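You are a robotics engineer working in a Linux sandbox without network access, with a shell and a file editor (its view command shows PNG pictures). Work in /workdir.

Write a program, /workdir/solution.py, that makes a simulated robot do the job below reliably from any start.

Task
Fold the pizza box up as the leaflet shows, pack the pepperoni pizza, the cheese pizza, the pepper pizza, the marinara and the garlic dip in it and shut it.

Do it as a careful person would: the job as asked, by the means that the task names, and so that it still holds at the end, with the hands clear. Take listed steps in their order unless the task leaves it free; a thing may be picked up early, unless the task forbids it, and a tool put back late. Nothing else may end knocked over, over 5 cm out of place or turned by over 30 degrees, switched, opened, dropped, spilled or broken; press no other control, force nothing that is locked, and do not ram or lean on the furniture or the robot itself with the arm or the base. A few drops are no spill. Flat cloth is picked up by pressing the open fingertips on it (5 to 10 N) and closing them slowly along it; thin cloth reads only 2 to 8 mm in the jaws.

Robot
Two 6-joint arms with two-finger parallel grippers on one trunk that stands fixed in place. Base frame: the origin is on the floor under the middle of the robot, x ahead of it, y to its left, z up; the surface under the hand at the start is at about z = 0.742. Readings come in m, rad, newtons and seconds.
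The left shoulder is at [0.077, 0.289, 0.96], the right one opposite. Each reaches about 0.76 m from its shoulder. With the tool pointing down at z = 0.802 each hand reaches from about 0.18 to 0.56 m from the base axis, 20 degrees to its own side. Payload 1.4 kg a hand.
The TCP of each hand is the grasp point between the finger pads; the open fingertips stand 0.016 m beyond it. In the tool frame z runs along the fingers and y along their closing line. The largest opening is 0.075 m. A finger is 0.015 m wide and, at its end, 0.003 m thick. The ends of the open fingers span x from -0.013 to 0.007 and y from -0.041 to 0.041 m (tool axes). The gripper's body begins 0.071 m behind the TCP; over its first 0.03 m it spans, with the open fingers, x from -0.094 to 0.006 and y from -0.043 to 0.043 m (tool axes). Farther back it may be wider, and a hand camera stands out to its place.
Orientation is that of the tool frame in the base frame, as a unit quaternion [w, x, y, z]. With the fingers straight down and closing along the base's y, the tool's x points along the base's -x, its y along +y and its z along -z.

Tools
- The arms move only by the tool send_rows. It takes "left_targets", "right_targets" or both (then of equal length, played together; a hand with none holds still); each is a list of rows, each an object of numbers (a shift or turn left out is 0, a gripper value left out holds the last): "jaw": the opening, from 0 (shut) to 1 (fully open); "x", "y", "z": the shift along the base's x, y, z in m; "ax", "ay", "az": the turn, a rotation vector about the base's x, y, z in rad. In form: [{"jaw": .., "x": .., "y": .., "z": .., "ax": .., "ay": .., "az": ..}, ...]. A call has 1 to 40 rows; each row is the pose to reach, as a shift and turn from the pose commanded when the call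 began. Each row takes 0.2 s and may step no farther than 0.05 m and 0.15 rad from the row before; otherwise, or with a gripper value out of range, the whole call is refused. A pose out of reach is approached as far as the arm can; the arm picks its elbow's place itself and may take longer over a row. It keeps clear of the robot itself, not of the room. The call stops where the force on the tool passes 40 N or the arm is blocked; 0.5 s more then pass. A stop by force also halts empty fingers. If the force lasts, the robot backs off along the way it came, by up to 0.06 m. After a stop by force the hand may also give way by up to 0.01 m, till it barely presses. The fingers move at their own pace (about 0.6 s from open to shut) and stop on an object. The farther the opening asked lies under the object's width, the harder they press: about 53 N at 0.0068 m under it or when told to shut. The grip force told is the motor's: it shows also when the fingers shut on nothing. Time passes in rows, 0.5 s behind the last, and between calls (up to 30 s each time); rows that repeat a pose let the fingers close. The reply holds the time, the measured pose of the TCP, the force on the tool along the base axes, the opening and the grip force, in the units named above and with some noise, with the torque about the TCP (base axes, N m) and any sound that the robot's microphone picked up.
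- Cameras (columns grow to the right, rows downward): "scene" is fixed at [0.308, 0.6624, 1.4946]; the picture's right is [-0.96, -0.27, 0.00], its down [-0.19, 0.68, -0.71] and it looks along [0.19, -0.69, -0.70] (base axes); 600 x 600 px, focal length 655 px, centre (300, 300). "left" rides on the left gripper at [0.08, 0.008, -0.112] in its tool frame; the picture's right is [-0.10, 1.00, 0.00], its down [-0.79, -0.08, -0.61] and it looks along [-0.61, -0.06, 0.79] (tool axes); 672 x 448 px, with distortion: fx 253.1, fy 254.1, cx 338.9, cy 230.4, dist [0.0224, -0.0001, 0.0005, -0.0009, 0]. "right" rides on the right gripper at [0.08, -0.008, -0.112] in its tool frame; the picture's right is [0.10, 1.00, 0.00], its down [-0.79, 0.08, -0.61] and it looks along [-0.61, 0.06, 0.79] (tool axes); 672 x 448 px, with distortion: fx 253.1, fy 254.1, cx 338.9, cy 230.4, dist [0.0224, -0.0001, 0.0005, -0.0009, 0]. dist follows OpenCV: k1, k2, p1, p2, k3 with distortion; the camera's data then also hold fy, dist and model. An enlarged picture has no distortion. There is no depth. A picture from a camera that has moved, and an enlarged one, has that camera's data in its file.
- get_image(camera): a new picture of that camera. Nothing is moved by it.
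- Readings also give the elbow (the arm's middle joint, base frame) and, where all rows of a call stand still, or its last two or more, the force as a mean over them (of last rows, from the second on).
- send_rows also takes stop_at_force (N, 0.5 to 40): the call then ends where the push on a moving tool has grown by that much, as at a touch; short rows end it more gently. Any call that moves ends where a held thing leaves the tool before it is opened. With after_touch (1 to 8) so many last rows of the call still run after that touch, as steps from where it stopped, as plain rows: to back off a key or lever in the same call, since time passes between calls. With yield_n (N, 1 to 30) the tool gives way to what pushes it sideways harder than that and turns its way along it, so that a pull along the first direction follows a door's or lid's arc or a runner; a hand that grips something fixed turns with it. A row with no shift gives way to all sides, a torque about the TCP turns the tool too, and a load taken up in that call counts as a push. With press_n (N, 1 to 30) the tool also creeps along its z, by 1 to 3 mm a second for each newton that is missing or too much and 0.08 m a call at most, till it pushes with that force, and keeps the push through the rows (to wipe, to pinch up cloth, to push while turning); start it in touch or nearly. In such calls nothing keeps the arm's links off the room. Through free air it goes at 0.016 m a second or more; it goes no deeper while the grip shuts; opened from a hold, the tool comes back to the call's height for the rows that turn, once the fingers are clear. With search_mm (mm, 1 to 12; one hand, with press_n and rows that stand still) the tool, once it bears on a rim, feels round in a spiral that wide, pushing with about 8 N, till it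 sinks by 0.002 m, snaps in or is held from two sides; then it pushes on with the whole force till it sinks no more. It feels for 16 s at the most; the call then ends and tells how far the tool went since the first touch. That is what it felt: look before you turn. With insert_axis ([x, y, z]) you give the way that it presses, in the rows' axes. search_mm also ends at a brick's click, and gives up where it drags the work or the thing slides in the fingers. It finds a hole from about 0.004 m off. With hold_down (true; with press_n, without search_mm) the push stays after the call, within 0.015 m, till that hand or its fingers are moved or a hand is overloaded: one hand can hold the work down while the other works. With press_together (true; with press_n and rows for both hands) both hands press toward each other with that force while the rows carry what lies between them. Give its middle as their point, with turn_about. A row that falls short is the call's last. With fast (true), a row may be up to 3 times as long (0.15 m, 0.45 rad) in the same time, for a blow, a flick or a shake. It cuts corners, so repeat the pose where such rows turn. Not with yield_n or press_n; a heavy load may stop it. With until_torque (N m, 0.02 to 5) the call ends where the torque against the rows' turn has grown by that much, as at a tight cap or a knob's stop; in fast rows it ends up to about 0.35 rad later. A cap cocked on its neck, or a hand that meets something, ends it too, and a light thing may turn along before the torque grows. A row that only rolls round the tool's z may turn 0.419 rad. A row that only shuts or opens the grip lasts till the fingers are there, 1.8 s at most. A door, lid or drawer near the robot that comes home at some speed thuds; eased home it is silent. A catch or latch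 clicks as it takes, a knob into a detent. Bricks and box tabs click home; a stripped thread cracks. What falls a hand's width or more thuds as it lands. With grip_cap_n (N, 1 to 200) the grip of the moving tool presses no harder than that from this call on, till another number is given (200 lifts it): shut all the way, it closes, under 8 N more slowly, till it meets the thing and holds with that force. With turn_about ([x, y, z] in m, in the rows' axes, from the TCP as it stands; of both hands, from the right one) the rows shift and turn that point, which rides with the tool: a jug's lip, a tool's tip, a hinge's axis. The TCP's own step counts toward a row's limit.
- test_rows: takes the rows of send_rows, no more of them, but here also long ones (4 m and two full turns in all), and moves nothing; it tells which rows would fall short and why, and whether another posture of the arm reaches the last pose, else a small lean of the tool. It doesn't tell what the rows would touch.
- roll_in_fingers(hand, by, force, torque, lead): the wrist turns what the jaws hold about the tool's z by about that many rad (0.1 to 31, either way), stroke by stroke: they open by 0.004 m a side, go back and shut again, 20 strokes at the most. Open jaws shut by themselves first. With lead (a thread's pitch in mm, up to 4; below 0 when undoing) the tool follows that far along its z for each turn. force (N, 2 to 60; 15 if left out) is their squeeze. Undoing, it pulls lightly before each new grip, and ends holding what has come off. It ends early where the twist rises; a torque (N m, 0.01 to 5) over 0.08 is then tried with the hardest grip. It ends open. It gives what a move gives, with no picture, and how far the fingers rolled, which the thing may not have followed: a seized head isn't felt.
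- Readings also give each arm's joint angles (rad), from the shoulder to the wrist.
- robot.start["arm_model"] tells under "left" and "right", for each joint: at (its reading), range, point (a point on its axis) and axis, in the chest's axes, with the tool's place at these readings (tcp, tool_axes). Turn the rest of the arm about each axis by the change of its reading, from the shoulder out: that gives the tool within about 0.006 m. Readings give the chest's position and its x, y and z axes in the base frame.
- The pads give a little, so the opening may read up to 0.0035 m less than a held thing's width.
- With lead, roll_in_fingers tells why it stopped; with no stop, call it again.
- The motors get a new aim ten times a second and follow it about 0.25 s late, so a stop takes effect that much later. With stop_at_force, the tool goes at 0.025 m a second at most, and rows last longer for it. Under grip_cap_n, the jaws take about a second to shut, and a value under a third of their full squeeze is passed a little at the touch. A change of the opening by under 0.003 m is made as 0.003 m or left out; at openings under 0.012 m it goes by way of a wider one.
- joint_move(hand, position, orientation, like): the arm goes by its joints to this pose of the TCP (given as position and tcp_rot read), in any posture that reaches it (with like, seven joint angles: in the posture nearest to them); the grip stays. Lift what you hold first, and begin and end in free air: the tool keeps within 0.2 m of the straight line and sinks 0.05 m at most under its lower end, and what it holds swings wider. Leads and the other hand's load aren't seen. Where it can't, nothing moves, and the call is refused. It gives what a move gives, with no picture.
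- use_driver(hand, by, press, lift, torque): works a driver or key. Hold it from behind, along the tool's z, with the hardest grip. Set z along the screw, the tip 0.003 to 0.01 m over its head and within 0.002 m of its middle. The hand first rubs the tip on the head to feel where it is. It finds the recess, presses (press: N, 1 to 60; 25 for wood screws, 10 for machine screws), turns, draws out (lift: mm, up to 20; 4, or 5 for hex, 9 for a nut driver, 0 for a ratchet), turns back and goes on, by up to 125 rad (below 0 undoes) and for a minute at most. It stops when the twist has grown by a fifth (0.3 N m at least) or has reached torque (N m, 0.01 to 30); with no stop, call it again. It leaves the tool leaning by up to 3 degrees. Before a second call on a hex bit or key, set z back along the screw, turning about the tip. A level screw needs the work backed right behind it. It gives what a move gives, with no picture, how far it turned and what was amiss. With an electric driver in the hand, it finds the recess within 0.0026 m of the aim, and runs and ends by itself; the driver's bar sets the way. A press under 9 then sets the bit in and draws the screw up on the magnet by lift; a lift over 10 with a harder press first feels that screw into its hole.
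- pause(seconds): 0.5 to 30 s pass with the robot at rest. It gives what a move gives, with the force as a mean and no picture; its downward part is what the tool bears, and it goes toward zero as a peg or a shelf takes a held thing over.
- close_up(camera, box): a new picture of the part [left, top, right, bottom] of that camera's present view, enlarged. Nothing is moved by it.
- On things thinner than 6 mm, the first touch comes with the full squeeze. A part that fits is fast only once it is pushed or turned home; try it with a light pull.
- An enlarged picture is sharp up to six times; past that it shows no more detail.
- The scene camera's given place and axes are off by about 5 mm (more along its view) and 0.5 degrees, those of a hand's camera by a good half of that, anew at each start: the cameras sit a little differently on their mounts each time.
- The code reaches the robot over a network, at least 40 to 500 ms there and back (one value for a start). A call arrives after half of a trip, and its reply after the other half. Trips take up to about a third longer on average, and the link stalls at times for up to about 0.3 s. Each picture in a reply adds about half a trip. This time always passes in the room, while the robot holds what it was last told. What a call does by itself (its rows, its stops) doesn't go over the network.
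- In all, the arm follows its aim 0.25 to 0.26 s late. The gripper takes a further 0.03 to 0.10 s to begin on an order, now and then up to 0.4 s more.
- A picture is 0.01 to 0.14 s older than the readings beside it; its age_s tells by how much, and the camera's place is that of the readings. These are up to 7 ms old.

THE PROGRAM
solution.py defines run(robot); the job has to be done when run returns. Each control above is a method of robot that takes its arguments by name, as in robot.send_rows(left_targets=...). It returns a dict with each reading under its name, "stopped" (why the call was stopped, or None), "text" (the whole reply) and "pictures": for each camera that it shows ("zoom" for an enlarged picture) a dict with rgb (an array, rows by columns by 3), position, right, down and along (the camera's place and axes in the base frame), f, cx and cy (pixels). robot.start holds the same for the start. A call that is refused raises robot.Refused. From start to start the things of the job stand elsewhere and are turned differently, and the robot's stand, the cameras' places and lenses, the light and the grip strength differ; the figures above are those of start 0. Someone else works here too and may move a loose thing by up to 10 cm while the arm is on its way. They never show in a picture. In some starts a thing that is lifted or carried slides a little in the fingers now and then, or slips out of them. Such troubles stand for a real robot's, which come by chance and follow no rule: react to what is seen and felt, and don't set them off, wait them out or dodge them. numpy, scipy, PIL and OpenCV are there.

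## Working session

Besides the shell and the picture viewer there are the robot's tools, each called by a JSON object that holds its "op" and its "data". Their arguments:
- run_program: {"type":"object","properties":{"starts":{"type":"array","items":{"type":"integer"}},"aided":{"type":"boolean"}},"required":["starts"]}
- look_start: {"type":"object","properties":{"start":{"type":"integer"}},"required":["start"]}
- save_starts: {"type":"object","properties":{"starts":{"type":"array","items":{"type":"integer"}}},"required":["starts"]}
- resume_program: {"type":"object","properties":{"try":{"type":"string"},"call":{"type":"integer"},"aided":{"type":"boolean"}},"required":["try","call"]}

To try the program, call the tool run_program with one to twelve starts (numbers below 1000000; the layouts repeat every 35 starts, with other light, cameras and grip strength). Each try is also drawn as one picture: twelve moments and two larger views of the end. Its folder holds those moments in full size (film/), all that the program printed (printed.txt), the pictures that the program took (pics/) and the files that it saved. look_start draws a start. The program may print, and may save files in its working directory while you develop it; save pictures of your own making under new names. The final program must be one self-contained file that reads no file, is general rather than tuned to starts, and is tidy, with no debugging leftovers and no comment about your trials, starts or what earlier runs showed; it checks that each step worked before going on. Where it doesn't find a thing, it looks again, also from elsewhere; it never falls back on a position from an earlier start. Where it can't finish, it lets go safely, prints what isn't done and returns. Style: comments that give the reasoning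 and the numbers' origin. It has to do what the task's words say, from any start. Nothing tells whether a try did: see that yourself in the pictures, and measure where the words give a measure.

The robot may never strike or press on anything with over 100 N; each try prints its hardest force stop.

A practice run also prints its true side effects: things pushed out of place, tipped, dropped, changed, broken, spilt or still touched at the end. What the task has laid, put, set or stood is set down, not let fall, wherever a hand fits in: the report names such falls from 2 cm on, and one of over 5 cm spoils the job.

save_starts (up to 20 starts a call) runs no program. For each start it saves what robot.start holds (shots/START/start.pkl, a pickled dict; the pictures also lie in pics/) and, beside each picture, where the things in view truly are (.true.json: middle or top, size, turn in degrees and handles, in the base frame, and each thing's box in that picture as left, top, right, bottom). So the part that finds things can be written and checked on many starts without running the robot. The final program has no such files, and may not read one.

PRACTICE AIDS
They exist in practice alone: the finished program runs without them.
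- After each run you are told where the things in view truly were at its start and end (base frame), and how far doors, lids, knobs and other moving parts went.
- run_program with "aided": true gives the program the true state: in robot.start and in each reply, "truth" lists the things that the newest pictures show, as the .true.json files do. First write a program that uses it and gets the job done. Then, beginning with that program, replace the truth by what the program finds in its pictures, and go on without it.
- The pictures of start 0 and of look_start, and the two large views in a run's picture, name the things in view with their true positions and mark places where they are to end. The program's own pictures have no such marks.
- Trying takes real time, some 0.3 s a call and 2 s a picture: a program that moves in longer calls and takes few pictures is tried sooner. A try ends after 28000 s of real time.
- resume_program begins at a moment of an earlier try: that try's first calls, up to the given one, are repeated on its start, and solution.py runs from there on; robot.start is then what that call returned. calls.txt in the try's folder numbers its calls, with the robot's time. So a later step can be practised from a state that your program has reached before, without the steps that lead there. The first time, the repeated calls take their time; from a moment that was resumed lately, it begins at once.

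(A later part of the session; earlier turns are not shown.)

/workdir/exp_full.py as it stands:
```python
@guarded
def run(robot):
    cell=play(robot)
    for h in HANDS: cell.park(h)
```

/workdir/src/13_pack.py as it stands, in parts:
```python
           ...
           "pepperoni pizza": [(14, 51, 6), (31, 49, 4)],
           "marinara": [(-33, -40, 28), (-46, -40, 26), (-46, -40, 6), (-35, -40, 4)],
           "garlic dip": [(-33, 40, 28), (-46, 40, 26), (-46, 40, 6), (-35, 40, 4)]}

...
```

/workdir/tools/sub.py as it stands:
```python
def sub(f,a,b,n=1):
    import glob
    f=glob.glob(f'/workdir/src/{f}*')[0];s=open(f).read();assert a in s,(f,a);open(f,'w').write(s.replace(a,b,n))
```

```bash
cd /workdir && for d in runs/08[0-9]_* runs/09[0-4]_*; do [ -f $d/log.txt ] || continue; awk -v d=$d '/MARK 11 /{p=1} /MARK 16 /{p=0} p&&/ held /{h=$1} p&&/TEXT.*(left the tool|thud)/{print d, "held",h, substr($0,1,120)} p&&/TROUBLE/{print d, substr($0,1,120)}' $d/log.txt; done | sed 's/runs\///' | cut -c1-190 | head -70
```

```text
083_start35 held TEXT   TEXT stopped in row 4 (left hand): the held thing left the tool; the commanded pose is now the measured one
083_start35 TROUBLE pack the cheese pizza the cheese pizza isn't in the left hand
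083_start35 TROUBLE pack the cheese pizza the cheese pizza isn't in the right hand
083_start35 held TEXT   TEXT stopped in row 3 (left hand): the held thing left the tool; the commanded pose is now the measured one
083_start36 held TEXT   TEXT stopped in row 3 (right hand): the held thing left the tool; the commanded pose is now the measured one
083_start36 held TEXT   TEXT stopped in row 3 (left hand): the held thing left the tool; the commanded pose is now the measured one
083_start42 held TEXT   TEXT stopped in row 5 (left hand): the held thing left the tool; the commanded pose is now the measured one
083_start42 held TEXT   TEXT stopped in row 5 (left hand): the held thing left the tool; the commanded pose is now the measured one
083_start42 held TEXT   TEXT stopped in row 13 (left hand): the held thing left the tool; the commanded pose is now the measured one
083_start42 held TEXT   TEXT stopped in row 4 (left hand): the held thing left the tool; the commanded pose is now the measured one
083_start44 held TEXT   TEXT stopped in row 4 (left hand): the held thing left the tool; the commanded pose is now the measured one
083_start44 held TEXT   TEXT stopped in row 2 (left hand): the held thing left the tool; the commanded pose is now the measured one
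083_start44 held TEXT   TEXT stopped in row 3 (left hand): the held thing left the tool; the commanded pose is now the measured one
083_start47 held TEXT   TEXT stopped in row 3 (left hand): the held thing left the tool; the commanded pose is now the measured one
083_start48 held TEXT   TEXT stopped in row 4 (left hand): the held thing left the tool; the commanded pose is now the measured one
083_start48 held TEXT   TEXT stopped in row 4 (left hand): the held thing left the tool; the commanded pose is now the measured one
083_start50 held TEXT   TEXT stopped in row 3 (right hand): the held thing left the tool; the commanded pose is now the measured one
083_start50 held TEXT   TEXT stopped in row 3 (left hand): the held thing left the tool; the commanded pose is now the measured one
083_start50 TROUBLE pack the cheese pizza the cheese pizza isn't in the left hand
083_start50 held TEXT   TEXT stopped in row 2 (left hand): the held thing left the tool; the commanded pose is now the measured one
083_start51 held TEXT   TEXT stopped in row 3 (left hand): the held thing left the tool; the commanded pose is now the measured one
083_start52 held TEXT   TEXT stopped in row 4 (left hand): the held thing left the tool; the commanded pose is now the measured one
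083_start52 held TEXT   TEXT stopped in row 3 (left hand): the held thing left the tool; the commanded pose is now the measured one
083_start53 held TEXT   TEXT stopped in row 4 (left hand): the held thing left the tool; the commanded pose is now the measured one
083_start54 held TEXT   TEXT stopped in row 3 (left hand): the held thing left the tool; the commanded pose is now the measured one
083_start54 held TEXT   TEXT stopped in row 3 (left hand): the held thing left the tool; the commanded pose is now the measured one
083_start54 held TEXT   TEXT stopped in row 3 (left hand): the held thing left the tool; the commanded pose is now the measured one
087_start45 held TEXT   TEXT stopped in row 9 (left hand): the held thing left the tool; the commanded pose is now the measured one
087_start45 TROUBLE pack the pepperoni pizza the pepperoni pizza isn't in the left hand
087_start45 held TEXT   TEXT stopped in row 8 (left hand): the held thing left the tool; the commanded pose is now the measured one
087_start45 TROUBLE pack the pepperoni pizza the pepperoni pizza isn't in the left hand
087_start45 held TEXT   TEXT stopped in row 3 (left hand): the held thing left the tool; the commanded pose is now the measured one
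087_start51 held TEXT   TEXT stopped in row 8 (left hand): the held thing left the tool; the commanded pose is now the measured one
087_start51 TROUBLE pack the cheese pizza the cheese pizza isn't in the left hand
091_start49 TROUBLE pack the cheese pizza the cheese pizza isn't in the left hand
091_start74 TROUBLE pack the pepper pizza the pepper pizza isn't in the right hand
091_start74 TROUBLE pack the marinara the marinara isn't in the right hand
091_start74 TROUBLE pack the marinara the marinara doesn't stay in its place
091_start74 TROUBLE pack the marinara the marinara doesn't stay in its place
091_start74 TROUBLE pack the marinara the marinara doesn't stay in its place
091_start74 TROUBLE pack the marinara the marinara doesn't stay in its place
091_start76 TROUBLE pack the cheese pizza the cheese pizza isn't in the left hand
091_start76 TROUBLE pack the marinara the marinara isn't in the left hand
091_start79 TROUBLE pack the pepper pizza the pepper pizza isn't in the left hand
091_start79 TROUBLE pack the pepper pizza the pepper pizza isn't to be found
091_start79 TROUBLE pack the pepper pizza the pepper pizza isn't to be found
091_start79 TROUBLE pack the pepper pizza the pepper pizza isn't to be found
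091_start79 TROUBLE pack the pepper pizza the pepper pizza isn't to be found
091_start80 TROUBLE pack the garlic dip the garlic dip isn't in the left hand
091_start80 TROUBLE pack the garlic dip the garlic dip isn't to be found
091_start80 TROUBLE pack the garlic dip the garlic dip isn't to be found
091_start80 TROUBLE pack the garlic dip the garlic dip isn't to be found
091_start80 TROUBLE pack the garlic dip the garlic dip isn't to be found
091_start82 TROUBLE pack the cheese pizza the cheese pizza isn't in the left hand
091_start83 TROUBLE pack the pepperoni pizza the pepperoni pizza isn't in the left hand
091_start83 TROUBLE pack the garlic dip the garlic dip isn't in the left hand
091_start83 TROUBLE pack the garlic dip the garlic dip doesn't stay in its place
091_start83 TROUBLE pack the garlic dip the garlic dip doesn't stay in its place
091_start83 TROUBLE pack the garlic dip the garlic dip doesn't stay in its place
091_start83 TROUBLE pack the garlic dip the garlic dip doesn't stay in its place
091_start85 TROUBLE pack the pepper pizza the pepper pizza isn't in the right hand
091_start85 TROUBLE pack the cheese pizza the cheese pizza isn't in the left hand
091_start85 TROUBLE pack the pepperoni pizza the pepperoni pizza isn't in the left hand
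091_start87 held TEXT   TEXT stopped in row 17 (left hand): the held thing left the tool; the commanded pose is now the measured one
091_start87 TROUBLE pack the pepper pizza the pepper pizza isn't in the left hand
091_start87 TROUBLE pack the pepper pizza the pepper pizza isn't in the right hand
091_start87 TROUBLE pack the cheese pizza the cheese pizza isn't in the left hand
091_start87 held TEXT   TEXT stopped in row 13 (left hand): the held thing left the tool; the commanded pose is now the measured one
091_start87 TROUBLE pack the pepperoni pizza the pepperoni pizza isn't in the left hand
091_start87 TROUBLE pack the pepperoni pizza the pepperoni pizza isn't in the left hand
```

```bash
cd /workdir && for d in runs/09[2-4]_*; do [ -f $d/log.txt ] || continue; awk -v d=$d '/MARK 11 /{p=1} /MARK 16 /{p=0} p&&/TEXT.*(left the tool|thud)/{print d, substr($0,1,40)} p&&/TROUBLE/{print d, substr($0,9,90)}' $d/log.txt; done | sed 's/runs\///' | uniq | cut -c1-150 | head -50; cat src/06_belief.py | sed -n 1,60p
```

```text
093_start113 pack the pepperoni pizza the pepperoni pizza isn't in the left hand
093_start113   TEXT stopped in row 15 (right hand): t
093_start116   TEXT stopped in row 13 (left hand): th
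093_start122 pack the pepper pizza the pepper pizza isn't in the left hand
093_start77   TEXT stopped in row 15 (left hand): th
094_start105 pack the pepper pizza the pepper pizza isn't in the right hand
094_start105 pack the pepper pizza the pepper pizza isn't to be found
094_start117 pack the garlic dip the garlic dip isn't in the left hand
094_start123 pack the pepper pizza the pepper pizza isn't in the right hand
094_start124 pack the pepperoni pizza the pepperoni pizza isn't in the left hand
094_start124 pack the pepperoni pizza the pepperoni pizza isn't to be found

# ---------------------------------------------------------------------------------------------
# One Kalman filter for the box's pose, its crease angles, and the errors of arms and cameras.
# The box itself is the calibration target: every picture of it also tells where that hand is.
# ---------------------------------------------------------------------------------------------

def small_motion(values):
    """The pose for a shift (mm) and a rotation vector (degrees)."""
    return pose(values[:3], turn(np.radians(values[3:])))


def twists(frame):
    """(velocity at the origin, spin) for a mm along, and a degree about, each axis of a frame."""
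    axes = frame[:3, :3].T
    return np.r_[np.c_[axes, np.zeros((3, 3))], hinge_twists(frame[:3, 3], axes)]


def hinge_twists(points, axes):
    return np.radians(np.c_[np.cross(points, axes), axes])


class Belief:
    # Standard deviations (mm, degrees) before anything has been seen, after the robot's data.
    # "play" is what the model leaves out; it is drawn anew for each picture.
    ARM_SPREAD = {"joints": [1.2, 1.2, 1.2, 3, 2, 2], "foot": [8, 4, 3, 0.8, 0.8, 0.1],
                  "mount": [3, 3, 3, 0.3, 0.3, 0.3], "play": [0.5, 0.5, 0.5, 0.2, 0.2, 0.2]}
    # Creases in a row are sought together. None stays bent much beyond a right angle, and only the ears get bent backward.
    # A shut lid isn't sought, since the open tray has the same outline.
    ROWS = [("front", "top", "inner"), ("back", "lid")]
    RANGES = {**{name: range(-39 if "ear" in name else -3, 103, 3) for name in CREASES},
              "front": range(0, 97, 6), "top": (3, 35, 82), "inner": range(0, 131, 8),
              "back": range(0, 91, 6), "lid": range(-9, 73, 3), "lip": range(-3, 82, 3)}
    WRIST_SAG = 0.0075    # degrees that the wrist's hinge gives per mm of the hand's overhang

    def __init__(self, start, chains):
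        self.chains, self.reading = chains, start
        self.locked = set()    # the creases that the front wall's tabs hold fast
        spread = {"box": [15, 15, 8, 0.01, 0.01, 3], "scene": [5, 5, 10, 0.5, 0.5, 0.5]}
        spread.update({name: [0.01] for name in CREASES})
        spread.update({(hand, name): values for hand in HANDS for name, values in self.ARM_SPREAD.items()})
        ends = np.cumsum([len(values) for values in spread.values()])
        self.part = {name: np.arange(end - len(values), end) for (name, values), end in zip(spread.items(), ends)}
        self.state = np.zeros(ends[-1])
        self.covariance = np.diag(np.concatenate(list(spread.values())) ** 2.0)

    def __getitem__(self, name):
        values = self.state[self.part[name]]
        return values if len(values) > 1 else values[0]

    def spread(self, name):
        return np.sqrt(self.covariance[self.part[name], self.part[name]]).squeeze()

    def loosen(self, name, spread):
        self.covariance[self.part[name], self.part[name]] += np.square(spread)

    def assume(self, name, value, spread):
        """Forget what was known about a part of the state."""
        self.state[self.part[name]] = value
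        self.covariance[self.part[name]] = self.covariance[:, self.part[name]] = 0
        self.loosen(name, spread)
```

```bash
cd /workdir && cat tools/sub.py && python3 - <<'E'
exec(open('tools/sub.py').read())
sub('13','''           "marinara": [(-33, -40, 28), (-46, -40, 26), (-46, -40, 6), (-35, -40, 4)],
           "garlic dip": [(-33, 40, 28), (-46, 40, 26), (-46, 40, 6), (-35, 40, 4)]}''','''           **{name: [(x, y, z) for x, z in ((-41, 66), (-34, 56), (-34, 28), (-46, 26), (-46, 6), (-35, 4))]
              for name, y in (("marinara", -40), ("garlic dip", 40))}}''')
E
cp -r src old/src_v19; ./mk exp_full.py
```

```text
def sub(f,a,b,n=1):
    import glob
    f=glob.glob(f'/workdir/src/{f}*')[0];s=open(f).read();assert a in s,(f,a);open(f,'w').write(s.replace(a,b,n))
```

{"op": "run_program", "data": {"starts": [124,123,140,141,142,143,144,145,146,147,148,149], "aided": true}}

```text
start 124: the program ran to its end; ended at 3102 s after 886 calls; force stops 0; side effects: none; picture: runs/097_start124/film.png
truly, at the start (base frame, m): pizza box middle [0.456, -0.032, 0.741], turned -84.0 degrees; pepperoni pizza middle [0.563, 0.23, 0.757], turned -88.0 degrees; pizza box inside top [0.457, -0.032, 0.742], turned -84.0 degrees; cheese pizza middle [0.489, 0.228, 0.757], turned -86.0 degrees; pepper pizza middle [0.415, 0.227, 0.757], turned -89.0 degrees; marinara middle [0.343, 0.266, 0.758], turned -89.0 degrees; garlic dip middle [0.344, 0.186, 0.758], turned -89.0 degrees; pizza box inner wall middle [0.3, -0.048, 0.741], turned to 0.0 degrees (shut 90.0, open 0.0); pizza box wall top middle [0.327, -0.045, 0.741], turned to -0.0 degrees (shut 90.0, open 0.0); pizza box front wall middle [0.355, -0.043, 0.741], turned to -0.0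 degrees (shut 90.0, open 0.0); pizza box left front ear middle [0.342, 0.073, 0.741], turned to -0.0 degrees (shut 90.0, open 0.0); pizza box right front ear middle [0.366, -0.158, 0.741], turned to -0.0 degrees (shut 90.0, open 0.0); wooden serving board middle [0.448, 0.228, 0.743], turned -89.0 degrees; orange t-shirt middle [0.384, 0.474, 0.766], its own corners (two of the hem, then the upper outer ends) [[0.408, 0.42, 0.745], [0.361, 0.445, 0.741], [0.417, 0.485, 0.74], [0.238, 0.469, 0.746]], the middle of its top edge [0.345, 0.513, 0.741], 20% lying open; pizza box left side middle [0.444, 0.083, 0.741], turned to 0.0 degrees (shut 90.0, open 0.0); pizza box right side middle [0.468, -0.148, 0.741], turned to 0.0 degrees (shut 90.0, open 0.0)
truly, at the end (base frame, m): pizza box middle [0.353, -0.037, 0.741], turned -86.0 degrees; pizza box inside top [0.355, -0.037, 0.742], turned -86.0 degrees; pepper pizza middle [0.386, -0.094, 0.752], turned 4.0 degrees; marinara middle [0.319, -0.081, 0.753], turned 4.0 degrees; garlic dip middle [0.313, 0.001, 0.753], turned 3.0 degrees; folded orange t-shirt middle [0.377, -0.295, 0.77], turned -88.0 degrees; folded orange t-shirt middle [0.376, -0.303, 0.749], turned -90.0 degrees; orange t-shirt middle [0.384, 0.474, 0.766], its own corners (two of the hem, then the upper outer ends) [[0.408, 0.42, 0.745], [0.361, 0.445, 0.741], [0.417, 0.485, 0.74], [0.238, 0.469, 0.746]], the middle of its top edge [0.345, 0.513, 0.741], 20% lying open; wooden serving board middle [0.448, 0.228, 0.743], turned -89.0 degrees; pizza box right side middle [0.359, -0.129, 0.765], turned to 89.7 degrees (shut 90.0, open 0.0); pizza box right lid wing middle [0.364, -0.123, 0.768], turned to 93.5 degrees (shut 90.0, open 0.0); yo-yo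 middle [0.594, 0.366, 0.755], turned -88.0 degrees; pizza box right front ear middle [0.284, -0.104, 0.765], turned to 89.6 degrees (shut 90.0, open 0.0); crayons middle [0.581, 0.47, 0.749], turned -82.0 degrees; prize tray middle [0.597, -0.28, 0.754], turned -88.0 degrees; pizza box wall top middle [0.28, -0.042, 0.79], turned to 84.1 degrees (shut 90.0, open 0.0)
truly, parts that move: pizza box inner wall turns from 90 (shut) to 0 (open) degrees: 0 at the start, 0 to 155 on the way, 95 at the end; pizza box wall top turns from 90 (shut) to 0 (open) degrees: -0 at the start, -0 to 86.3 on the way, 84.1 at the end; pizza box front wall turns from 90 (shut) to 0 (open) degrees: -0 at the start, -0 to 90.7 on the way, 89.4 at the end; pizza box left front ear turns from 90 (shut) to 0 (open) degrees: -0 at the start, -24.1 to 137.1 on the way, 89.6 at the end; pizza box right front ear turns from 90 (shut) to 0 (open) degrees: -0 at the start, -26.4 to 139.9 on the way, 89.6 at the end; pizza box left side turns from 90 (shut) to 0 (open) degrees: 0 at the start, 0 to 146.5 on the way, 89.7 at the end; pizza box right side turns from 90 (shut) to 0 (open) degrees: 0 at the start, 0 to 147.2 on the way, 89.7 at the end; pizza box back wall turns from 90 (shut) to 0 (open) degrees: -0 at the start, -7 to 90.5 on the way, 87.6 at the end
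Trouble when trying to pack the pepperoni pizza: the left hand has come down on something

start 123: the program ran to its end; ended at 3047 s after 963 calls; force stops 1, the hardest at 40 N; side effects: none; picture: runs/097_start123/film.png
truly, at the start (base frame, m): pizza box middle [0.407, -0.207, 0.736], turned -93.0 degrees; pepperoni pizza middle [0.594, 0.042, 0.751], turned -90.0 degrees; pizza box inside top [0.408, -0.207, 0.737], turned -93.0 degrees; cheese pizza middle [0.52, 0.042, 0.751], turned -88.0 degrees; pepper pizza middle [0.446, 0.043, 0.751], turned -91.0 degrees; marinara middle [0.374, 0.083, 0.753], turned -90.0 degrees; garlic dip middle [0.374, 0.003, 0.753], turned -90.0 degrees; orange t-shirt middle [0.384, 0.288, 0.761], its own corners (two of the hem, then the upper outer ends) [[0.406, 0.233, 0.74], [0.36, 0.259, 0.736], [0.417, 0.297, 0.735], [0.238, 0.288, 0.741]], the middle of its top edge [0.346, 0.328, 0.736], 20% lying open; wooden serving board middle [0.479, 0.042, 0.738], turned -90.0 degrees; pizza box left front ear middle [0.311, -0.086, 0.736], turned to -0.0 degrees (shut 90.0, open 0.0); pizza box front wall middle [0.306, -0.202, 0.736], turned to -0.0 degrees (shut 90.0, open 0.0); pizza box wall top middle [0.278, -0.2, 0.736], turned to -0.0 degrees (shut 90.0, open 0.0); pizza box inner wall middle [0.25, -0.199, 0.736], turned to 0.0 degrees (shut 90.0, open 0.0); pizza box left side middle [0.413, -0.091, 0.736], turned to 0.0 degrees (shut 90.0, open 0.0); yo-yo middle [0.59, 0.172, 0.75], turned -90.0 degrees; crayons middle [0.581, 0.277, 0.744], turned -84.0 degrees
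truly, at the end (base frame, m): pizza box middle [0.345, -0.205, 0.736], turned -69.0 degrees; pepperoni pizza middle [0.355, -0.152, 0.746], turned 22.0 degrees; pizza box inside top [0.346, -0.204, 0.737], turned -69.0 degrees; cheese pizza middle [0.377, -0.199, 0.746], turned 21.0 degrees; pepper pizza middle [0.392, -0.246, 0.746], turned -159.0 degrees; garlic dip middle [0.296, -0.181, 0.748], turned 19.0 degrees; pizza box right front ear middle [0.299, -0.29, 0.76], turned to 89.6 degrees (shut 90.0, open 0.0); folded orange t-shirt middle [0.351, -0.48, 0.765], turned -89.0 degrees; pizza box right side middle [0.378, -0.29, 0.76], turned to 89.7 degrees (shut 90.0, open 0.0); pizza box right lid wing middle [0.38, -0.283, 0.764], turned to 93.1 degrees (shut 90.0, open 0.0); orange t-shirt middle [0.384, 0.288, 0.761], its own corners (two of the hem, then the upper outer ends) [[0.406, 0.233, 0.74], [0.36, 0.259, 0.736], [0.417, 0.297, 0.735], [0.238, 0.288, 0.741]], the middle of its top edge [0.346, 0.328, 0.736], 20% lying open; pizza box wall top middle [0.276, -0.232, 0.785], turned to 86.4 degrees (shut 90.0, open 0.0); folded orange t-shirt middle [0.349, -0.488, 0.744], turned -92.0 degrees; pizza box inner wall middle [0.28, -0.23, 0.761], turned to 92.7 degrees (shut 90.0, open 0.0); pizza box lid flap middle [0.284, -0.229, 0.761], turned to 86.0 degrees (shut 90.0, open 0.0); pizza box front wall middle [0.273, -0.233, 0.76], turned to 89.4 degrees (shut 90.0, open 0.0)
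truly, parts that move: pizza box left front ear turns from 90 (shut) to 0 (open) degrees: -0 at the start, -52.1 to 137.4 on the way, 89.6 at the end; pizza box front wall turns from 90 (shut) to 0 (open) degrees: -0 at the start, -1.5 to 90.7 on the way, 89.4 at the end; pizza box wall top turns from 90 (shut) to 0 (open) degrees: -0 at the start, -0.3 to 88.4 on the way, 86.4 at the end; pizza box inner wall turns from 90 (shut) to 0 (open) degrees: 0 at the start, 0 to 154.8 on the way, 92.7 at the end; pizza box left side turns from 90 (shut) to 0 (open) degrees: 0 at the start, 0 to 154.3 on the way, 89.4 at the end; pizza box right front ear turns from 90 (shut) to 0 (open) degrees: -0 at the start, -32.3 to 140.1 on the way, 89.6 at the end; pizza box right side turns from 90 (shut) to 0 (open) degrees: 0 at the start, 0 to 149.2 on the way, 89.7 at the end; pizza box right back ear turns from 90 (shut) to 0 (open) degrees: 0 at the start, -32.9 to 147.2 on the way, 89.4 at the end

start 140: the program ran to its end; ended at 3098 s after 953 calls; force stops 4, the hardest at 40 N; side effects: none; picture: runs/097_start140/film.png
truly, at the start (base frame, m): pizza box middle [0.313, -0.191, 0.734], turned -96.0 degrees; pepperoni pizza middle [0.594, 0.025, 0.75], turned -93.0 degrees; pizza box inside top [0.315, -0.191, 0.735], turned -96.0 degrees; cheese pizza middle [0.521, 0.03, 0.75], turned -91.0 degrees; pepper pizza middle [0.447, 0.034, 0.75], turned -94.0 degrees; marinara middle [0.377, 0.079, 0.751], turned -94.0 degrees; garlic dip middle [0.372, -0.001, 0.751], turned -94.0 degrees; pizza box back wall middle [0.414, -0.201, 0.734], turned to -0.0 degrees (shut 90.0, open 0.0); pizza box right side middle [0.302, -0.306, 0.734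], turned to 0.0 degrees (shut 90.0, open 0.0); pizza box front wall middle [0.213, -0.18, 0.734], turned to -0.0 degrees (shut 90.0, open 0.0); pizza box left side middle [0.325, -0.075, 0.734], turned to 0.0 degrees (shut 90.0, open 0.0); pizza box right back ear middle [0.402, -0.316, 0.734], turned to 0.0 degrees (shut 90.0, open 0.0); pizza box left back ear middle [0.425, -0.085, 0.734], turned to 0.0 degrees (shut 90.0, open 0.0); pizza box wall top middle [0.185, -0.177, 0.734], turned to -0.0 degrees (shut 90.0, open 0.0); wooden serving board middle [0.48, 0.032, 0.736], turned -94.0 degrees; pizza box right front ear middle [0.2, -0.296, 0.734], turned to -0.0 degrees (shut 90.0, open 0.0)
truly, at the end (base frame, m): pizza box middle [0.347, -0.19, 0.734], turned -77.0 degrees; pizza box inside top [0.349, -0.19, 0.735], turned -77.0 degrees; cheese pizza middle [0.377, -0.191, 0.745], turned 13.0 degrees; pepper pizza middle [0.388, -0.241, 0.745], turned -168.0 degrees; marinara middle [0.32, -0.238, 0.746], turned -30.0 degrees; garlic dip middle [0.303, -0.159, 0.746], turned -31.0 degrees; folded orange t-shirt middle [0.339, -0.475, 0.764], turned -94.0 degrees; pizza box right lid wing middle [0.37, -0.274, 0.763], turned to 91.2 degrees (shut 90.0, open 0.0); pizza box right side middle [0.368, -0.279, 0.759], turned to 90.2 degrees (shut 90.0, open 0.0); folded orange t-shirt middle [0.336, -0.483, 0.743], turned -97.0 degrees; orange t-shirt middle [0.44, 0.286, 0.759], its own corners (two of the hem, then the upper outer ends) [[0.457, 0.229, 0.738], [0.414, 0.259, 0.734], [0.474, 0.292, 0.734], [0.295, 0.299, 0.74]], the middle of its top edge [0.406, 0.329, 0.734], 20% lying open; pizza box wall top middle [0.275, -0.207, 0.783], turned to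 91.2 degrees (shut 90.0, open 0.0); pizza box lid middle [0.353, -0.189, 0.782], turned to 92.4 degrees (shut 90.0, open 0.0); pizza box lid flap middle [0.283, -0.205, 0.76], turned to 87.5 degrees (shut 90.0, open 0.0); pizza box right back ear middle [0.433, -0.236, 0.758], turned to 90.0 degrees (shut 90.0, open 0.0); pizza box inner wall middle [0.279, -0.206, 0.759], turned to 87.9 degrees (shut 90.0, open 0.0)
truly, parts that move: pizza box back wall turns from 90 (shut) to 0 (open) degrees: -0 at the start, -1.3 to 90.5 on the way, 88.6 at the end; pizza box right side turns from 90 (shut) to 0 (open) degrees: 0 at the start, 0 to 148.2 on the way, 90.2 at the end; pizza box front wall turns from 90 (shut) to 0 (open) degrees: -0 at the start, -4.3 to 90.7 on the way, 89.4 at the end; pizza box left side turns from 90 (shut) to 0 (open) degrees: 0 at the start, 0 to 153.3 on the way, 89.3 at the end; pizza box right back ear turns from 90 (shut) to 0 (open) degrees: 0 at the start, -28.2 to 154.9 on the way, 90 at the end; pizza box left back ear turns from 90 (shut) to 0 (open) degrees: 0 at the start, -49 to 146.1 on the way, 89.5 at the end; pizza box wall top turns from 90 (shut) to 0 (open) degrees: -0 at the start, -0.4 to 93.8 on the way, 91.2 at the end; pizza box right front ear turns from 90 (shut) to 0 (open) degrees: -0 at the start, -27.8 to 139.7 on the way, 89.6 at the end
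Trouble when trying to fold the left side up: stopped in row 8 (right hand): the force on the tool passed its limit at 40 N (the readings are from after the stop); the commanded pose is now the measured one
Trouble when trying to pack the pepper pizza: the right hand has come down on something

start 141: the program ran to its end; ended at 3186 s after 930 calls; force stops 0; side effects: none; picture: runs/097_start141/film.png
truly, at the start (base frame, m): pizza box middle [0.388, -0.152, 0.735], turned -93.0 degrees; pepperoni pizza middle [0.556, 0.12, 0.751], turned -90.0 degrees; pizza box inside top [0.39, -0.152, 0.736], turned -93.0 degrees; cheese pizza middle [0.482, 0.121, 0.751], turned -88.0 degrees; pepper pizza middle [0.408, 0.123, 0.751], turned -91.0 degrees; marinara middle [0.337, 0.164, 0.752], turned -91.0 degrees; garlic dip middle [0.335, 0.084, 0.752], turned -91.0 degrees; pizza box wall top middle [0.259, -0.146, 0.735], turned to -0.0 degrees (shut 90.0, open 0.0); pizza box inner wall middle [0.231, -0.144, 0.735], turned to 0.0 degrees (shut 90.0, open 0.0); pizza box front wall middle [0.287, -0.147, 0.735], turned to -0.0 degrees (shut 90.0, open 0.0); pizza box left front ear middle [0.291, -0.031, 0.735], turned to -0.0 degrees (shut 90.0, open 0.0); orange t-shirt middle [0.348, 0.368, 0.76], its own corners (two of the hem, then the upper outer ends) [[0.37, 0.313, 0.739], [0.324, 0.339, 0.735], [0.382, 0.377, 0.734], [0.202, 0.369, 0.74]], the middle of its top edge [0.31, 0.409, 0.735], 20% lying open; pizza box left side middle [0.394, -0.036, 0.735], turned to 0.0 degrees (shut 90.0, open 0.0); pizza box right front ear middle [0.28, -0.263, 0.735], turned to -0.0 degrees (shut 90.0, open 0.0); pizza box right side middle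 [0.382, -0.268, 0.735], turned to 0.0 degrees (shut 90.0, open 0.0); pizza box back wall middle [0.489, -0.157, 0.735], turned to -0.0 degrees (shut 90.0, open 0.0)
truly, at the end (base frame, m): pizza box middle [0.345, -0.149, 0.735], turned -77.0 degrees; pepperoni pizza middle [0.362, -0.095, 0.746], turned 14.0 degrees; pizza box inside top [0.347, -0.149, 0.736], turned -77.0 degrees; pepper pizza middle [0.386, -0.198, 0.746], turned -167.0 degrees; folded orange t-shirt middle [0.3, -0.412, 0.764], turned -95.0 degrees; orange t-shirt middle [0.348, 0.368, 0.76], its own corners (two of the hem, then the upper outer ends) [[0.37, 0.313, 0.739], [0.324, 0.339, 0.735], [0.382, 0.377, 0.734], [0.202, 0.369, 0.74]], the middle of its top edge [0.31, 0.409, 0.735], 20% lying open; folded orange t-shirt middle [0.3, -0.421, 0.743], turned -96.0 degrees; pizza box right side middle [0.367, -0.238, 0.759], turned to 90.2 degrees (shut 90.0, open 0.0); pizza box right lid wing middle [0.37, -0.231, 0.762], turned to 94.5 degrees (shut 90.0, open 0.0); pizza box wall top middle [0.274, -0.166, 0.784], turned to 85.0 degrees (shut 90.0, open 0.0); pizza box right back ear middle [0.432, -0.194, 0.759], turned to 89.5 degrees (shut 90.0, open 0.0); pizza box lid middle [0.352, -0.147, 0.781], turned to 94.5 degrees (shut 90.0, open 0.0); pizza box inner wall middle [0.278, -0.165, 0.76], turned to 94.1 degrees (shut 90.0, open 0.0); pizza box front wall middle [0.271, -0.167, 0.759], turned to 89.4 degrees (shut 90.0, open 0.0); pizza box lid flap middle [0.282, -0.164, 0.758], turned to 85.2 degrees (shut 90.0, open 0.0); prize tray middle [0.528, -0.396, 0.748], turned -91.0 degrees
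truly, parts that move: pizza box wall top turns from 90 (shut) to 0 (open) degrees: -0 at the start, -0.3 to 87 on the way, 85 at the end; pizza box inner wall turns from 90 (shut) to 0 (open) degrees: 0 at the start, 0 to 154.8 on the way, 94.1 at the end; pizza box front wall turns from 90 (shut) to 0 (open) degrees: -0 at the start, -0.2 to 90.7 on the way, 89.4 at the end; pizza box left front ear turns from 90 (shut) to 0 (open) degrees: -0 at the start, -52.4 to 137.3 on the way, 89.6 at the end; pizza box left side turns from 90 (shut) to 0 (open) degrees: 0 at the start, 0 to 154.4 on the way, 89.6 at the end; pizza box right front ear turns from 90 (shut) to 0 (open) degrees: -0 at the start, -40.9 to 140.1 on the way, 89.6 at the end; pizza box right side turns from 90 (shut) to 0 (open) degrees: 0 at the start, 0 to 151.2 on the way, 90.2 at the end; pizza box back wall turns from 90 (shut) to 0 (open) degrees: -0 at the start, -1.6 to 90.5 on the way, 87.6 at the end
Trouble when trying to pack the pepper pizza: the right hand has come down on something
Trouble when trying to pack the pepper pizza: the right hand has come down on something

start 142: the program ran to its end; ended at 2801 s after 839 calls; force stops 1, the hardest at 40 N; side effects: none; picture: runs/097_start142/film.png
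truly, at the start (base frame, m): pizza box middle [0.452, -0.175, 0.743], turned -87.0 degrees; pepperoni pizza middle [0.572, 0.088, 0.758], turned -84.0 degrees; pizza box inside top [0.454, -0.175, 0.744], turned -87.0 degrees; cheese pizza middle [0.499, 0.082, 0.758], turned -83.0 degrees; pepper pizza middle [0.425, 0.076, 0.758], turned -86.0 degrees; marinara middle [0.35, 0.11, 0.76], turned -85.0 degrees; garlic dip middle [0.356, 0.031, 0.76], turned -85.0 degrees; pizza box front wall middle [0.351, -0.179, 0.743], turned to -0.0 degrees (shut 90.0, open 0.0); pizza box wall top middle [0.323, -0.181, 0.743], turned to -0.0 degrees (shut 90.0, open 0.0); pizza box inner wall middle [0.296, -0.182, 0.743], turned to 0.0 degrees (shut 90.0, open 0.0); pizza box left front ear middle [0.345, -0.064, 0.743], turned to -0.0 degrees (shut 90.0, open 0.0); pizza box right front ear middle [0.355, -0.295, 0.743], turned to -0.0 degrees (shut 90.0, open 0.0); pizza box left side middle [0.447, -0.059, 0.743], turned to 0.0 degrees (shut 90.0, open 0.0); pizza box right side middle [0.458, -0.291, 0.743], turned to 0.0 degrees (shut 90.0, open 0.0); orange t-shirt middle [0.357, 0.324, 0.768], its own corners (two of the hem, then the upper outer ends) [[0.386, 0.272, 0.747], [0.336, 0.292, 0.743], [0.389, 0.337, 0.742], [0.212, 0.306, 0.748]], the middle of its top edge [0.314, 0.359, 0.743], 20% lying open; pizza box back wall middle [0.554, -0.17, 0.743], turned to -0.0 degrees (shut 90.0, open 0.0)
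truly, at the end (base frame, m): pizza box middle [0.355, -0.177, 0.743], turned -77.0 degrees; pizza box inside top [0.357, -0.176, 0.744], turned -77.0 degrees; pepper pizza middle [0.397, -0.228, 0.753], turned -167.0 degrees; marinara middle [0.328, -0.221, 0.755], turned -23.0 degrees; garlic dip middle [0.31, -0.147, 0.755], turned -23.0 degrees; orange t-shirt middle [0.357, 0.324, 0.768], its own corners (two of the hem, then the upper outer ends) [[0.386, 0.272, 0.747], [0.336, 0.292, 0.743], [0.389, 0.337, 0.742], [0.212, 0.306, 0.748]], the middle of its top edge [0.314, 0.359, 0.743], 20% lying open; folded orange t-shirt middle [0.416, -0.444, 0.772], turned -83.0 degrees; pizza box right side middle [0.376, -0.266, 0.767], turned to 90.2 degrees (shut 90.0, open 0.0); pizza box right lid wing middle [0.378, -0.26, 0.771], turned to 93.6 degrees (shut 90.0, open 0.0); folded orange t-shirt middle [0.416, -0.452, 0.751], turned -85.0 degrees; pizza box wall top middle [0.284, -0.194, 0.792], turned to 82.9 degrees (shut 90.0, open 0.0); pizza box lid middle [0.361, -0.176, 0.789], turned to 92.4 degrees (shut 90.0, open 0.0); pizza box right back ear middle [0.442, -0.222, 0.767], turned to 89.6 degrees (shut 90.0, open 0.0); pizza box inner wall middle [0.288, -0.193, 0.768], turned to 96.2 degrees (shut 90.0, open 0.0); pizza box lid flap middle [0.291, -0.192, 0.767], turned to 87.7 degrees (shut 90.0, open 0.0); pizza box front wall middle [0.281, -0.195, 0.767], turned to 89.5 degrees (shut 90.0, open 0.0)
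truly, parts that move: pizza box front wall turns from 90 (shut) to 0 (open) degrees: -0 at the start, -0.1 to 90.7 on the way, 89.5 at the end; pizza box wall top turns from 90 (shut) to 0 (open) degrees: -0 at the start, -0 to 84.9 on the way, 82.9 at the end; pizza box inner wall turns from 90 (shut) to 0 (open) degrees: 0 at the start, 0 to 155 on the way, 96.2 at the end; pizza box left front ear turns from 90 (shut) to 0 (open) degrees: -0 at the start, -38.7 to 137.2 on the way, 89.6 at the end; pizza box right front ear turns from 90 (shut) to 0 (open) degrees: -0 at the start, -32.7 to 140 on the way, 89.6 at the end; pizza box left side turns from 90 (shut) to 0 (open) degrees: 0 at the start, 0 to 150.7 on the way, 89.4 at the end; pizza box right side turns from 90 (shut) to 0 (open) degrees: 0 at the start, 0 to 149.4 on the way, 90.2 at the end; pizza box back wall turns from 90 (shut) to 0 (open) degrees: -0 at the start, -1.7 to 90.5 on the way, 89.4 at the end
Trouble when trying to fold the right back ear in: stopped in row 9 (left hand): the force on the tool passed its limit at 40 N (the readings are from after the stop); the commanded pose is now the measured one

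start 143: the program ran to its end; ended at 2705 s after 804 calls; force stops 0; side effects: none; picture: runs/097_start143/film.png
truly, at the start (base frame, m): pizza box middle [0.332, -0.103, 0.751], turned -89.0 degrees; pepperoni pizza middle [0.595, 0.149, 0.767], turned -93.0 degrees; pizza box inside top [0.333, -0.103, 0.752], turned -89.0 degrees; cheese pizza middle [0.521, 0.155, 0.767], turned -91.0 degrees; pepper pizza middle [0.447, 0.16, 0.767], turned -94.0 degrees; marinara middle [0.378, 0.204, 0.768], turned -94.0 degrees; garlic dip middle [0.372, 0.125, 0.768], turned -94.0 degrees; pizza box front wall middle [0.23, -0.105, 0.751], turned to -0.0 degrees (shut 90.0, open 0.0); pizza box left side middle [0.33, 0.013, 0.751], turned to 0.0 degrees (shut 90.0, open 0.0); pizza box back wall middle [0.433, -0.101, 0.751], turned to -0.0 degrees (shut 90.0, open 0.0); pizza box wall top middle [0.203, -0.105, 0.751], turned to -0.0 degrees (shut 90.0, open 0.0); pizza box right side middle [0.334, -0.219, 0.751], turned to 0.0 degrees (shut 90.0, open 0.0); pizza box left front ear middle [0.227, 0.011, 0.751], turned to -0.0 degrees (shut 90.0, open 0.0); wooden serving board middle [0.48, 0.157, 0.753], turned -94.0 degrees; orange t-shirt middle [0.4, 0.408, 0.776], its own corners (two of the hem, then the upper outer ends) [[0.419, 0.351, 0.755], [0.374, 0.38, 0.751], [0.434, 0.415, 0.75], [0.254, 0.417, 0.757]], the middle of its top edge [0.364, 0.45, 0.751], 20% lying open; pizza box left back ear middle [0.43, 0.015, 0.751], turned to 0.0 degrees (shut 90.0, open 0.0)
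truly, at the end (base frame, m): pizza box middle [0.349, -0.1, 0.751], turned -78.0 degrees; pepperoni pizza middle [0.367, -0.048, 0.762], turned 13.0 degrees; pizza box inside top [0.351, -0.099, 0.752], turned -78.0 degrees; cheese pizza middle [0.374, -0.1, 0.762], turned 12.0 degrees; pepper pizza middle [0.387, -0.148, 0.762], turned 13.0 degrees; garlic dip middle [0.304, -0.069, 0.763], turned 7.0 degrees; folded orange t-shirt middle [0.318, -0.36, 0.78], turned -94.0 degrees; folded orange t-shirt middle [0.316, -0.369, 0.76], turned -96.0 degrees; orange t-shirt middle [0.4, 0.408, 0.776], its own corners (two of the hem, then the upper outer ends) [[0.419, 0.351, 0.755], [0.374, 0.38, 0.751], [0.434, 0.415, 0.75], [0.254, 0.417, 0.757]], the middle of its top edge [0.364, 0.45, 0.751], 20% lying open; pizza box right side middle [0.368, -0.189, 0.776], turned to 89.5 degrees (shut 90.0, open 0.0); pizza box right lid wing middle [0.371, -0.184, 0.779], turned to 90.6 degrees (shut 90.0, open 0.0); pizza box right front ear middle [0.29, -0.176, 0.776], turned to 89.6 degrees (shut 90.0, open 0.0); prize tray middle [0.539, -0.363, 0.764], turned -94.0 degrees; pizza box wall top middle [0.277, -0.115, 0.8], turned to 85.1 degrees (shut 90.0, open 0.0); pizza box right back ear middle [0.434, -0.147, 0.776], turned to 89.5 degrees (shut 90.0, open 0.0); pizza box inner wall middle [0.281, -0.114, 0.776], turned to 94.0 degrees (shut 90.0, open 0.0)
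truly, parts that move: pizza box front wall turns from 90 (shut) to 0 (open) degrees: -0 at the start, -0 to 90.7 on the way, 89.4 at the end; pizza box left side turns from 90 (shut) to 0 (open) degrees: 0 at the start, 0 to 155 on the way, 89.5 at the end; pizza box back wall turns from 90 (shut) to 0 (open) degrees: -0 at the start, -5 to 90.5 on the way, 87.5 at the end; pizza box wall top turns from 90 (shut) to 0 (open) degrees: -0 at the start, -0 to 87.1 on the way, 85.1 at the end; pizza box right side turns from 90 (shut) to 0 (open) degrees: 0 at the start, 0 to 146.2 on the way, 89.5 at the end; pizza box left front ear turns from 90 (shut) to 0 (open) degrees: -0 at the start, -54.6 to 137.4 on the way, 89.6 at the end; pizza box left back ear turns from 90 (shut) to 0 (open) degrees: 0 at the start, -55.1 to 152.1 on the way, 89.4 at the end; pizza box right front ear turns from 90 (shut) to 0 (open) degrees: -0 at the start, -23.3 to 139.9 on the way, 89.6 at the end

start 144: the program ran to its end; ended at 2681 s after 797 calls; force stops 2, the hardest at 44 N; side effects: none; picture: runs/097_start144/film.png
truly, at the start (base frame, m): pizza box middle [0.402, -0.183, 0.75], turned -87.0 degrees; pepperoni pizza middle [0.569, 0.097, 0.766], turned -85.0 degrees; pizza box inside top [0.404, -0.183, 0.752], turned -87.0 degrees; cheese pizza middle [0.495, 0.091, 0.766], turned -83.0 degrees; pepper pizza middle [0.421, 0.085, 0.766], turned -86.0 degrees; marinara middle [0.346, 0.12, 0.767], turned -86.0 degrees; garlic dip middle [0.353, 0.04, 0.767], turned -86.0 degrees; orange t-shirt middle [0.35, 0.327, 0.775], its own corners (two of the hem, then the upper outer ends) [[0.378, 0.275, 0.754], [0.329, 0.296, 0.75], [0.382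, 0.34, 0.75], [0.205, 0.311, 0.756]], the middle of its top edge [0.307, 0.363, 0.75], 20% lying open; pizza box left front ear middle [0.294, -0.072, 0.75], turned to -0.0 degrees (shut 90.0, open 0.0); pizza box inner wall middle [0.246, -0.191, 0.75], turned to 0.0 degrees (shut 90.0, open 0.0); pizza box wall top middle [0.273, -0.19, 0.75], turned to -0.0 degrees (shut 90.0, open 0.0); pizza box front wall middle [0.301, -0.188, 0.75], turned to -0.0 degrees (shut 90.0, open 0.0); pizza box left side middle [0.396, -0.067, 0.75], turned to 0.0 degrees (shut 90.0, open 0.0); pizza box right front ear middle [0.305, -0.304, 0.75], turned to -0.0 degrees (shut 90.0, open 0.0); pizza box left back ear middle [0.497, -0.063, 0.75], turned to 0.0 degrees (shut 90.0, open 0.0); crayons middle [0.547, 0.339, 0.759], turned -78.0 degrees
truly, at the end (base frame, m): pizza box middle [0.347, -0.185, 0.75], turned -80.0 degrees; pepperoni pizza middle [0.367, -0.133, 0.761], turned 10.0 degrees; pizza box inside top [0.349, -0.185, 0.752], turned -80.0 degrees; marinara middle [0.318, -0.233, 0.762], turned -86.0 degrees; orange t-shirt middle [0.35, 0.327, 0.775], its own corners (two of the hem, then the upper outer ends) [[0.378, 0.275, 0.754], [0.329, 0.296, 0.75], [0.382, 0.34, 0.75], [0.205, 0.311, 0.756]], the middle of its top edge [0.307, 0.363, 0.75], 20% lying open; folded orange t-shirt middle [0.402, -0.452, 0.78], turned -89.0 degrees; pizza box right side middle [0.363, -0.276, 0.775], turned to 89.8 degrees (shut 90.0, open 0.0); pizza box right lid wing middle [0.366, -0.269, 0.778], turned to 92.9 degrees (shut 90.0, open 0.0); folded orange t-shirt middle [0.404, -0.454, 0.759], turned -87.0 degrees; pizza box right front ear middle [0.285, -0.259, 0.775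], turned to 89.6 degrees (shut 90.0, open 0.0); pizza box wall top middle [0.275, -0.198, 0.8], turned to 87.2 degrees (shut 90.0, open 0.0); pizza box right back ear middle [0.431, -0.236, 0.775], turned to 89.4 degrees (shut 90.0, open 0.0); pizza box lid middle [0.354, -0.184, 0.797], turned to 94.3 degrees (shut 90.0, open 0.0); pizza box inner wall middle [0.279, -0.197, 0.776], turned to 91.9 degrees (shut 90.0, open 0.0); pizza box lid flap middle [0.283, -0.196, 0.775], turned to 85.4 degrees (shut 90.0, open 0.0); pizza box front wall middle [0.271, -0.198, 0.775], turned to 89.4 degrees (shut 90.0, open 0.0)
truly, parts that move: pizza box left front ear turns from 90 (shut) to 0 (open) degrees: -0 at the start, -44.9 to 137.5 on the way, 89.6 at the end; pizza box inner wall turns from 90 (shut) to 0 (open) degrees: 0 at the start, 0 to 154.9 on the way, 91.9 at the end; pizza box wall top turns from 90 (shut) to 0 (open) degrees: -0 at the start, -0 to 89.2 on the way, 87.2 at the end; pizza box front wall turns from 90 (shut) to 0 (open) degrees: -0 at the start, -0.1 to 90.7 on the way, 89.4 at the end; pizza box left side turns from 90 (shut) to 0 (open) degrees: 0 at the start, 0 to 152.3 on the way, 89.6 at the end; pizza box right front ear turns from 90 (shut) to 0 (open) degrees: -0 at the start, -27.8 to 140 on the way, 89.6 at the end; pizza box left back ear turns from 90 (shut) to 0 (open) degrees: 0 at the start, -45.3 to 146.2 on the way, 89.4 at the end; pizza box right side turns from 90 (shut) to 0 (open) degrees: 0 at the start, -0.2 to 148.2 on the way, 89.8 at the end
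Trouble when trying to fold the right side up: stopped in row 7 (right hand): the force on the tool passed its limit at 44 N (the readings are from after the stop); the commanded pose is now the measured one
Trouble when trying to fold the right side up: stopped in row 4 (right hand): the force on the tool passed its limit at 40 N (the readings are from after the stop); the commanded pose is now the measured one

start 145: the program ran to its end; ended at 2745 s after 878 calls; force stops 1, the hardest at 40 N; side effects: none; picture: runs/097_start145/film.png
truly, at the start (base frame, m): pizza box middle [0.381, -0.106, 0.745], turned -77.0 degrees; pepperoni pizza middle [0.661, 0.173, 0.761], turned -87.0 degrees; pizza box inside top [0.383, -0.105, 0.747], turned -77.0 degrees; cheese pizza middle [0.587, 0.17, 0.761], turned -85.0 degrees; pepper pizza middle [0.513, 0.168, 0.761], turned -88.0 degrees; marinara middle [0.44, 0.206, 0.762], turned -88.0 degrees; garlic dip middle [0.443, 0.126, 0.762], turned -88.0 degrees; pizza box front wall middle [0.282, -0.129, 0.745], turned to -0.0 degrees (shut 90.0, open 0.0); pizza box wall top middle [0.255, -0.136, 0.745], turned to -0.0 degrees (shut 90.0, open 0.0); pizza box inner wall middle [0.229, -0.142, 0.745], turned to -0.0 degrees (shut 90.0, open 0.0); pizza box left front ear middle [0.254, -0.017, 0.745], turned to -0.0 degrees (shut 90.0, open 0.0); pizza box left side middle [0.354, 0.007, 0.745], turned to 0.0 degrees (shut 90.0, open 0.0); pizza box right front ear middle [0.308, -0.243, 0.745], turned to -0.0 degrees (shut 90.0, open 0.0); pizza box right side middle [0.408, -0.219, 0.745], turned to 0.0 degrees (shut 90.0, open 0.0); pizza box back wall middle [0.479, -0.082, 0.745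], turned to -0.0 degrees (shut 90.0, open 0.0); pizza box left back ear middle [0.452, 0.03, 0.745], turned to 0.0 degrees (shut 90.0, open 0.0)
truly, at the end (base frame, m): pizza box middle [0.355, -0.111, 0.745], turned -69.0 degrees; pepperoni pizza middle [0.365, -0.057, 0.756], turned 22.0 degrees; pizza box inside top [0.357, -0.111, 0.747], turned -69.0 degrees; cheese pizza middle [0.387, -0.108, 0.756], turned 21.0 degrees; pepper pizza middle [0.403, -0.155, 0.756], turned 21.0 degrees; marinara middle [0.337, -0.163, 0.757], turned 23.0 degrees; folded orange t-shirt middle [0.439, -0.361, 0.775], turned -85.0 degrees; orange t-shirt middle [0.442, 0.41, 0.77], its own corners (two of the hem, then the upper outer ends) [[0.466, 0.356, 0.75], [0.419, 0.38, 0.746], [0.475, 0.421, 0.745], [0.296, 0.405, 0.751]], the middle of its top edge [0.402, 0.449, 0.746], 20% lying open; folded orange t-shirt middle [0.44, -0.367, 0.754], turned -87.0 degrees; pizza box right side middle [0.389, -0.197, 0.77], turned to 89.6 degrees (shut 90.0, open 0.0); pizza box right lid wing middle [0.391, -0.19, 0.773], turned to 93.2 degrees (shut 90.0, open 0.0); pizza box wall top middle [0.287, -0.138, 0.795], turned to 85.6 degrees (shut 90.0, open 0.0); pizza box front wall middle [0.284, -0.14, 0.77], turned to 89.4 degrees (shut 90.0, open 0.0); pizza box inner wall middle [0.291, -0.137, 0.771], turned to 93.5 degrees (shut 90.0, open 0.0); pizza box lid flap middle [0.295, -0.135, 0.769], turned to 85.2 degrees (shut 90.0, open 0.0); pizza box lid middle [0.362, -0.109, 0.792], turned to 94.5 degrees (shut 90.0, open 0.0)
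truly, parts that move: pizza box front wall turns from 90 (shut) to 0 (open) degrees: -0 at the start, -1.1 to 90.7 on the way, 89.4 at the end; pizza box wall top turns from 90 (shut) to 0 (open) degrees: -0 at the start, -0.1 to 87.7 on the way, 85.6 at the end; pizza box inner wall turns from 90 (shut) to 0 (open) degrees: -0 at the start, -0 to 155 on the way, 93.5 at the end; pizza box left front ear turns from 90 (shut) to 0 (open) degrees: -0 at the start, -41.8 to 137 on the way, 89.6 at the end; pizza box left side turns from 90 (shut) to 0 (open) degrees: 0 at the start, 0 to 151.4 on the way, 89.6 at the end; pizza box right front ear turns from 90 (shut) to 0 (open) degrees: -0 at the start, -29.5 to 140.1 on the way, 89.6 at the end; pizza box right side turns from 90 (shut) to 0 (open) degrees: 0 at the start, 0 to 148.6 on the way, 89.6 at the end; pizza box back wall turns from 90 (shut) to 0 (open) degrees: -0 at the start, -1.3 to 90.5 on the way, 87.6 at the end
Trouble when trying to roll the front wall over and lock it: stopped in row 1 (right hand): the force on the tool passed its limit at 40 N (the readings are from after the stop); the commanded pose is now the measured one

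start 146: the program ran to its end; ended at 2866 s after 825 calls; force stops 0; side effects: none; picture: runs/097_start146/film.png
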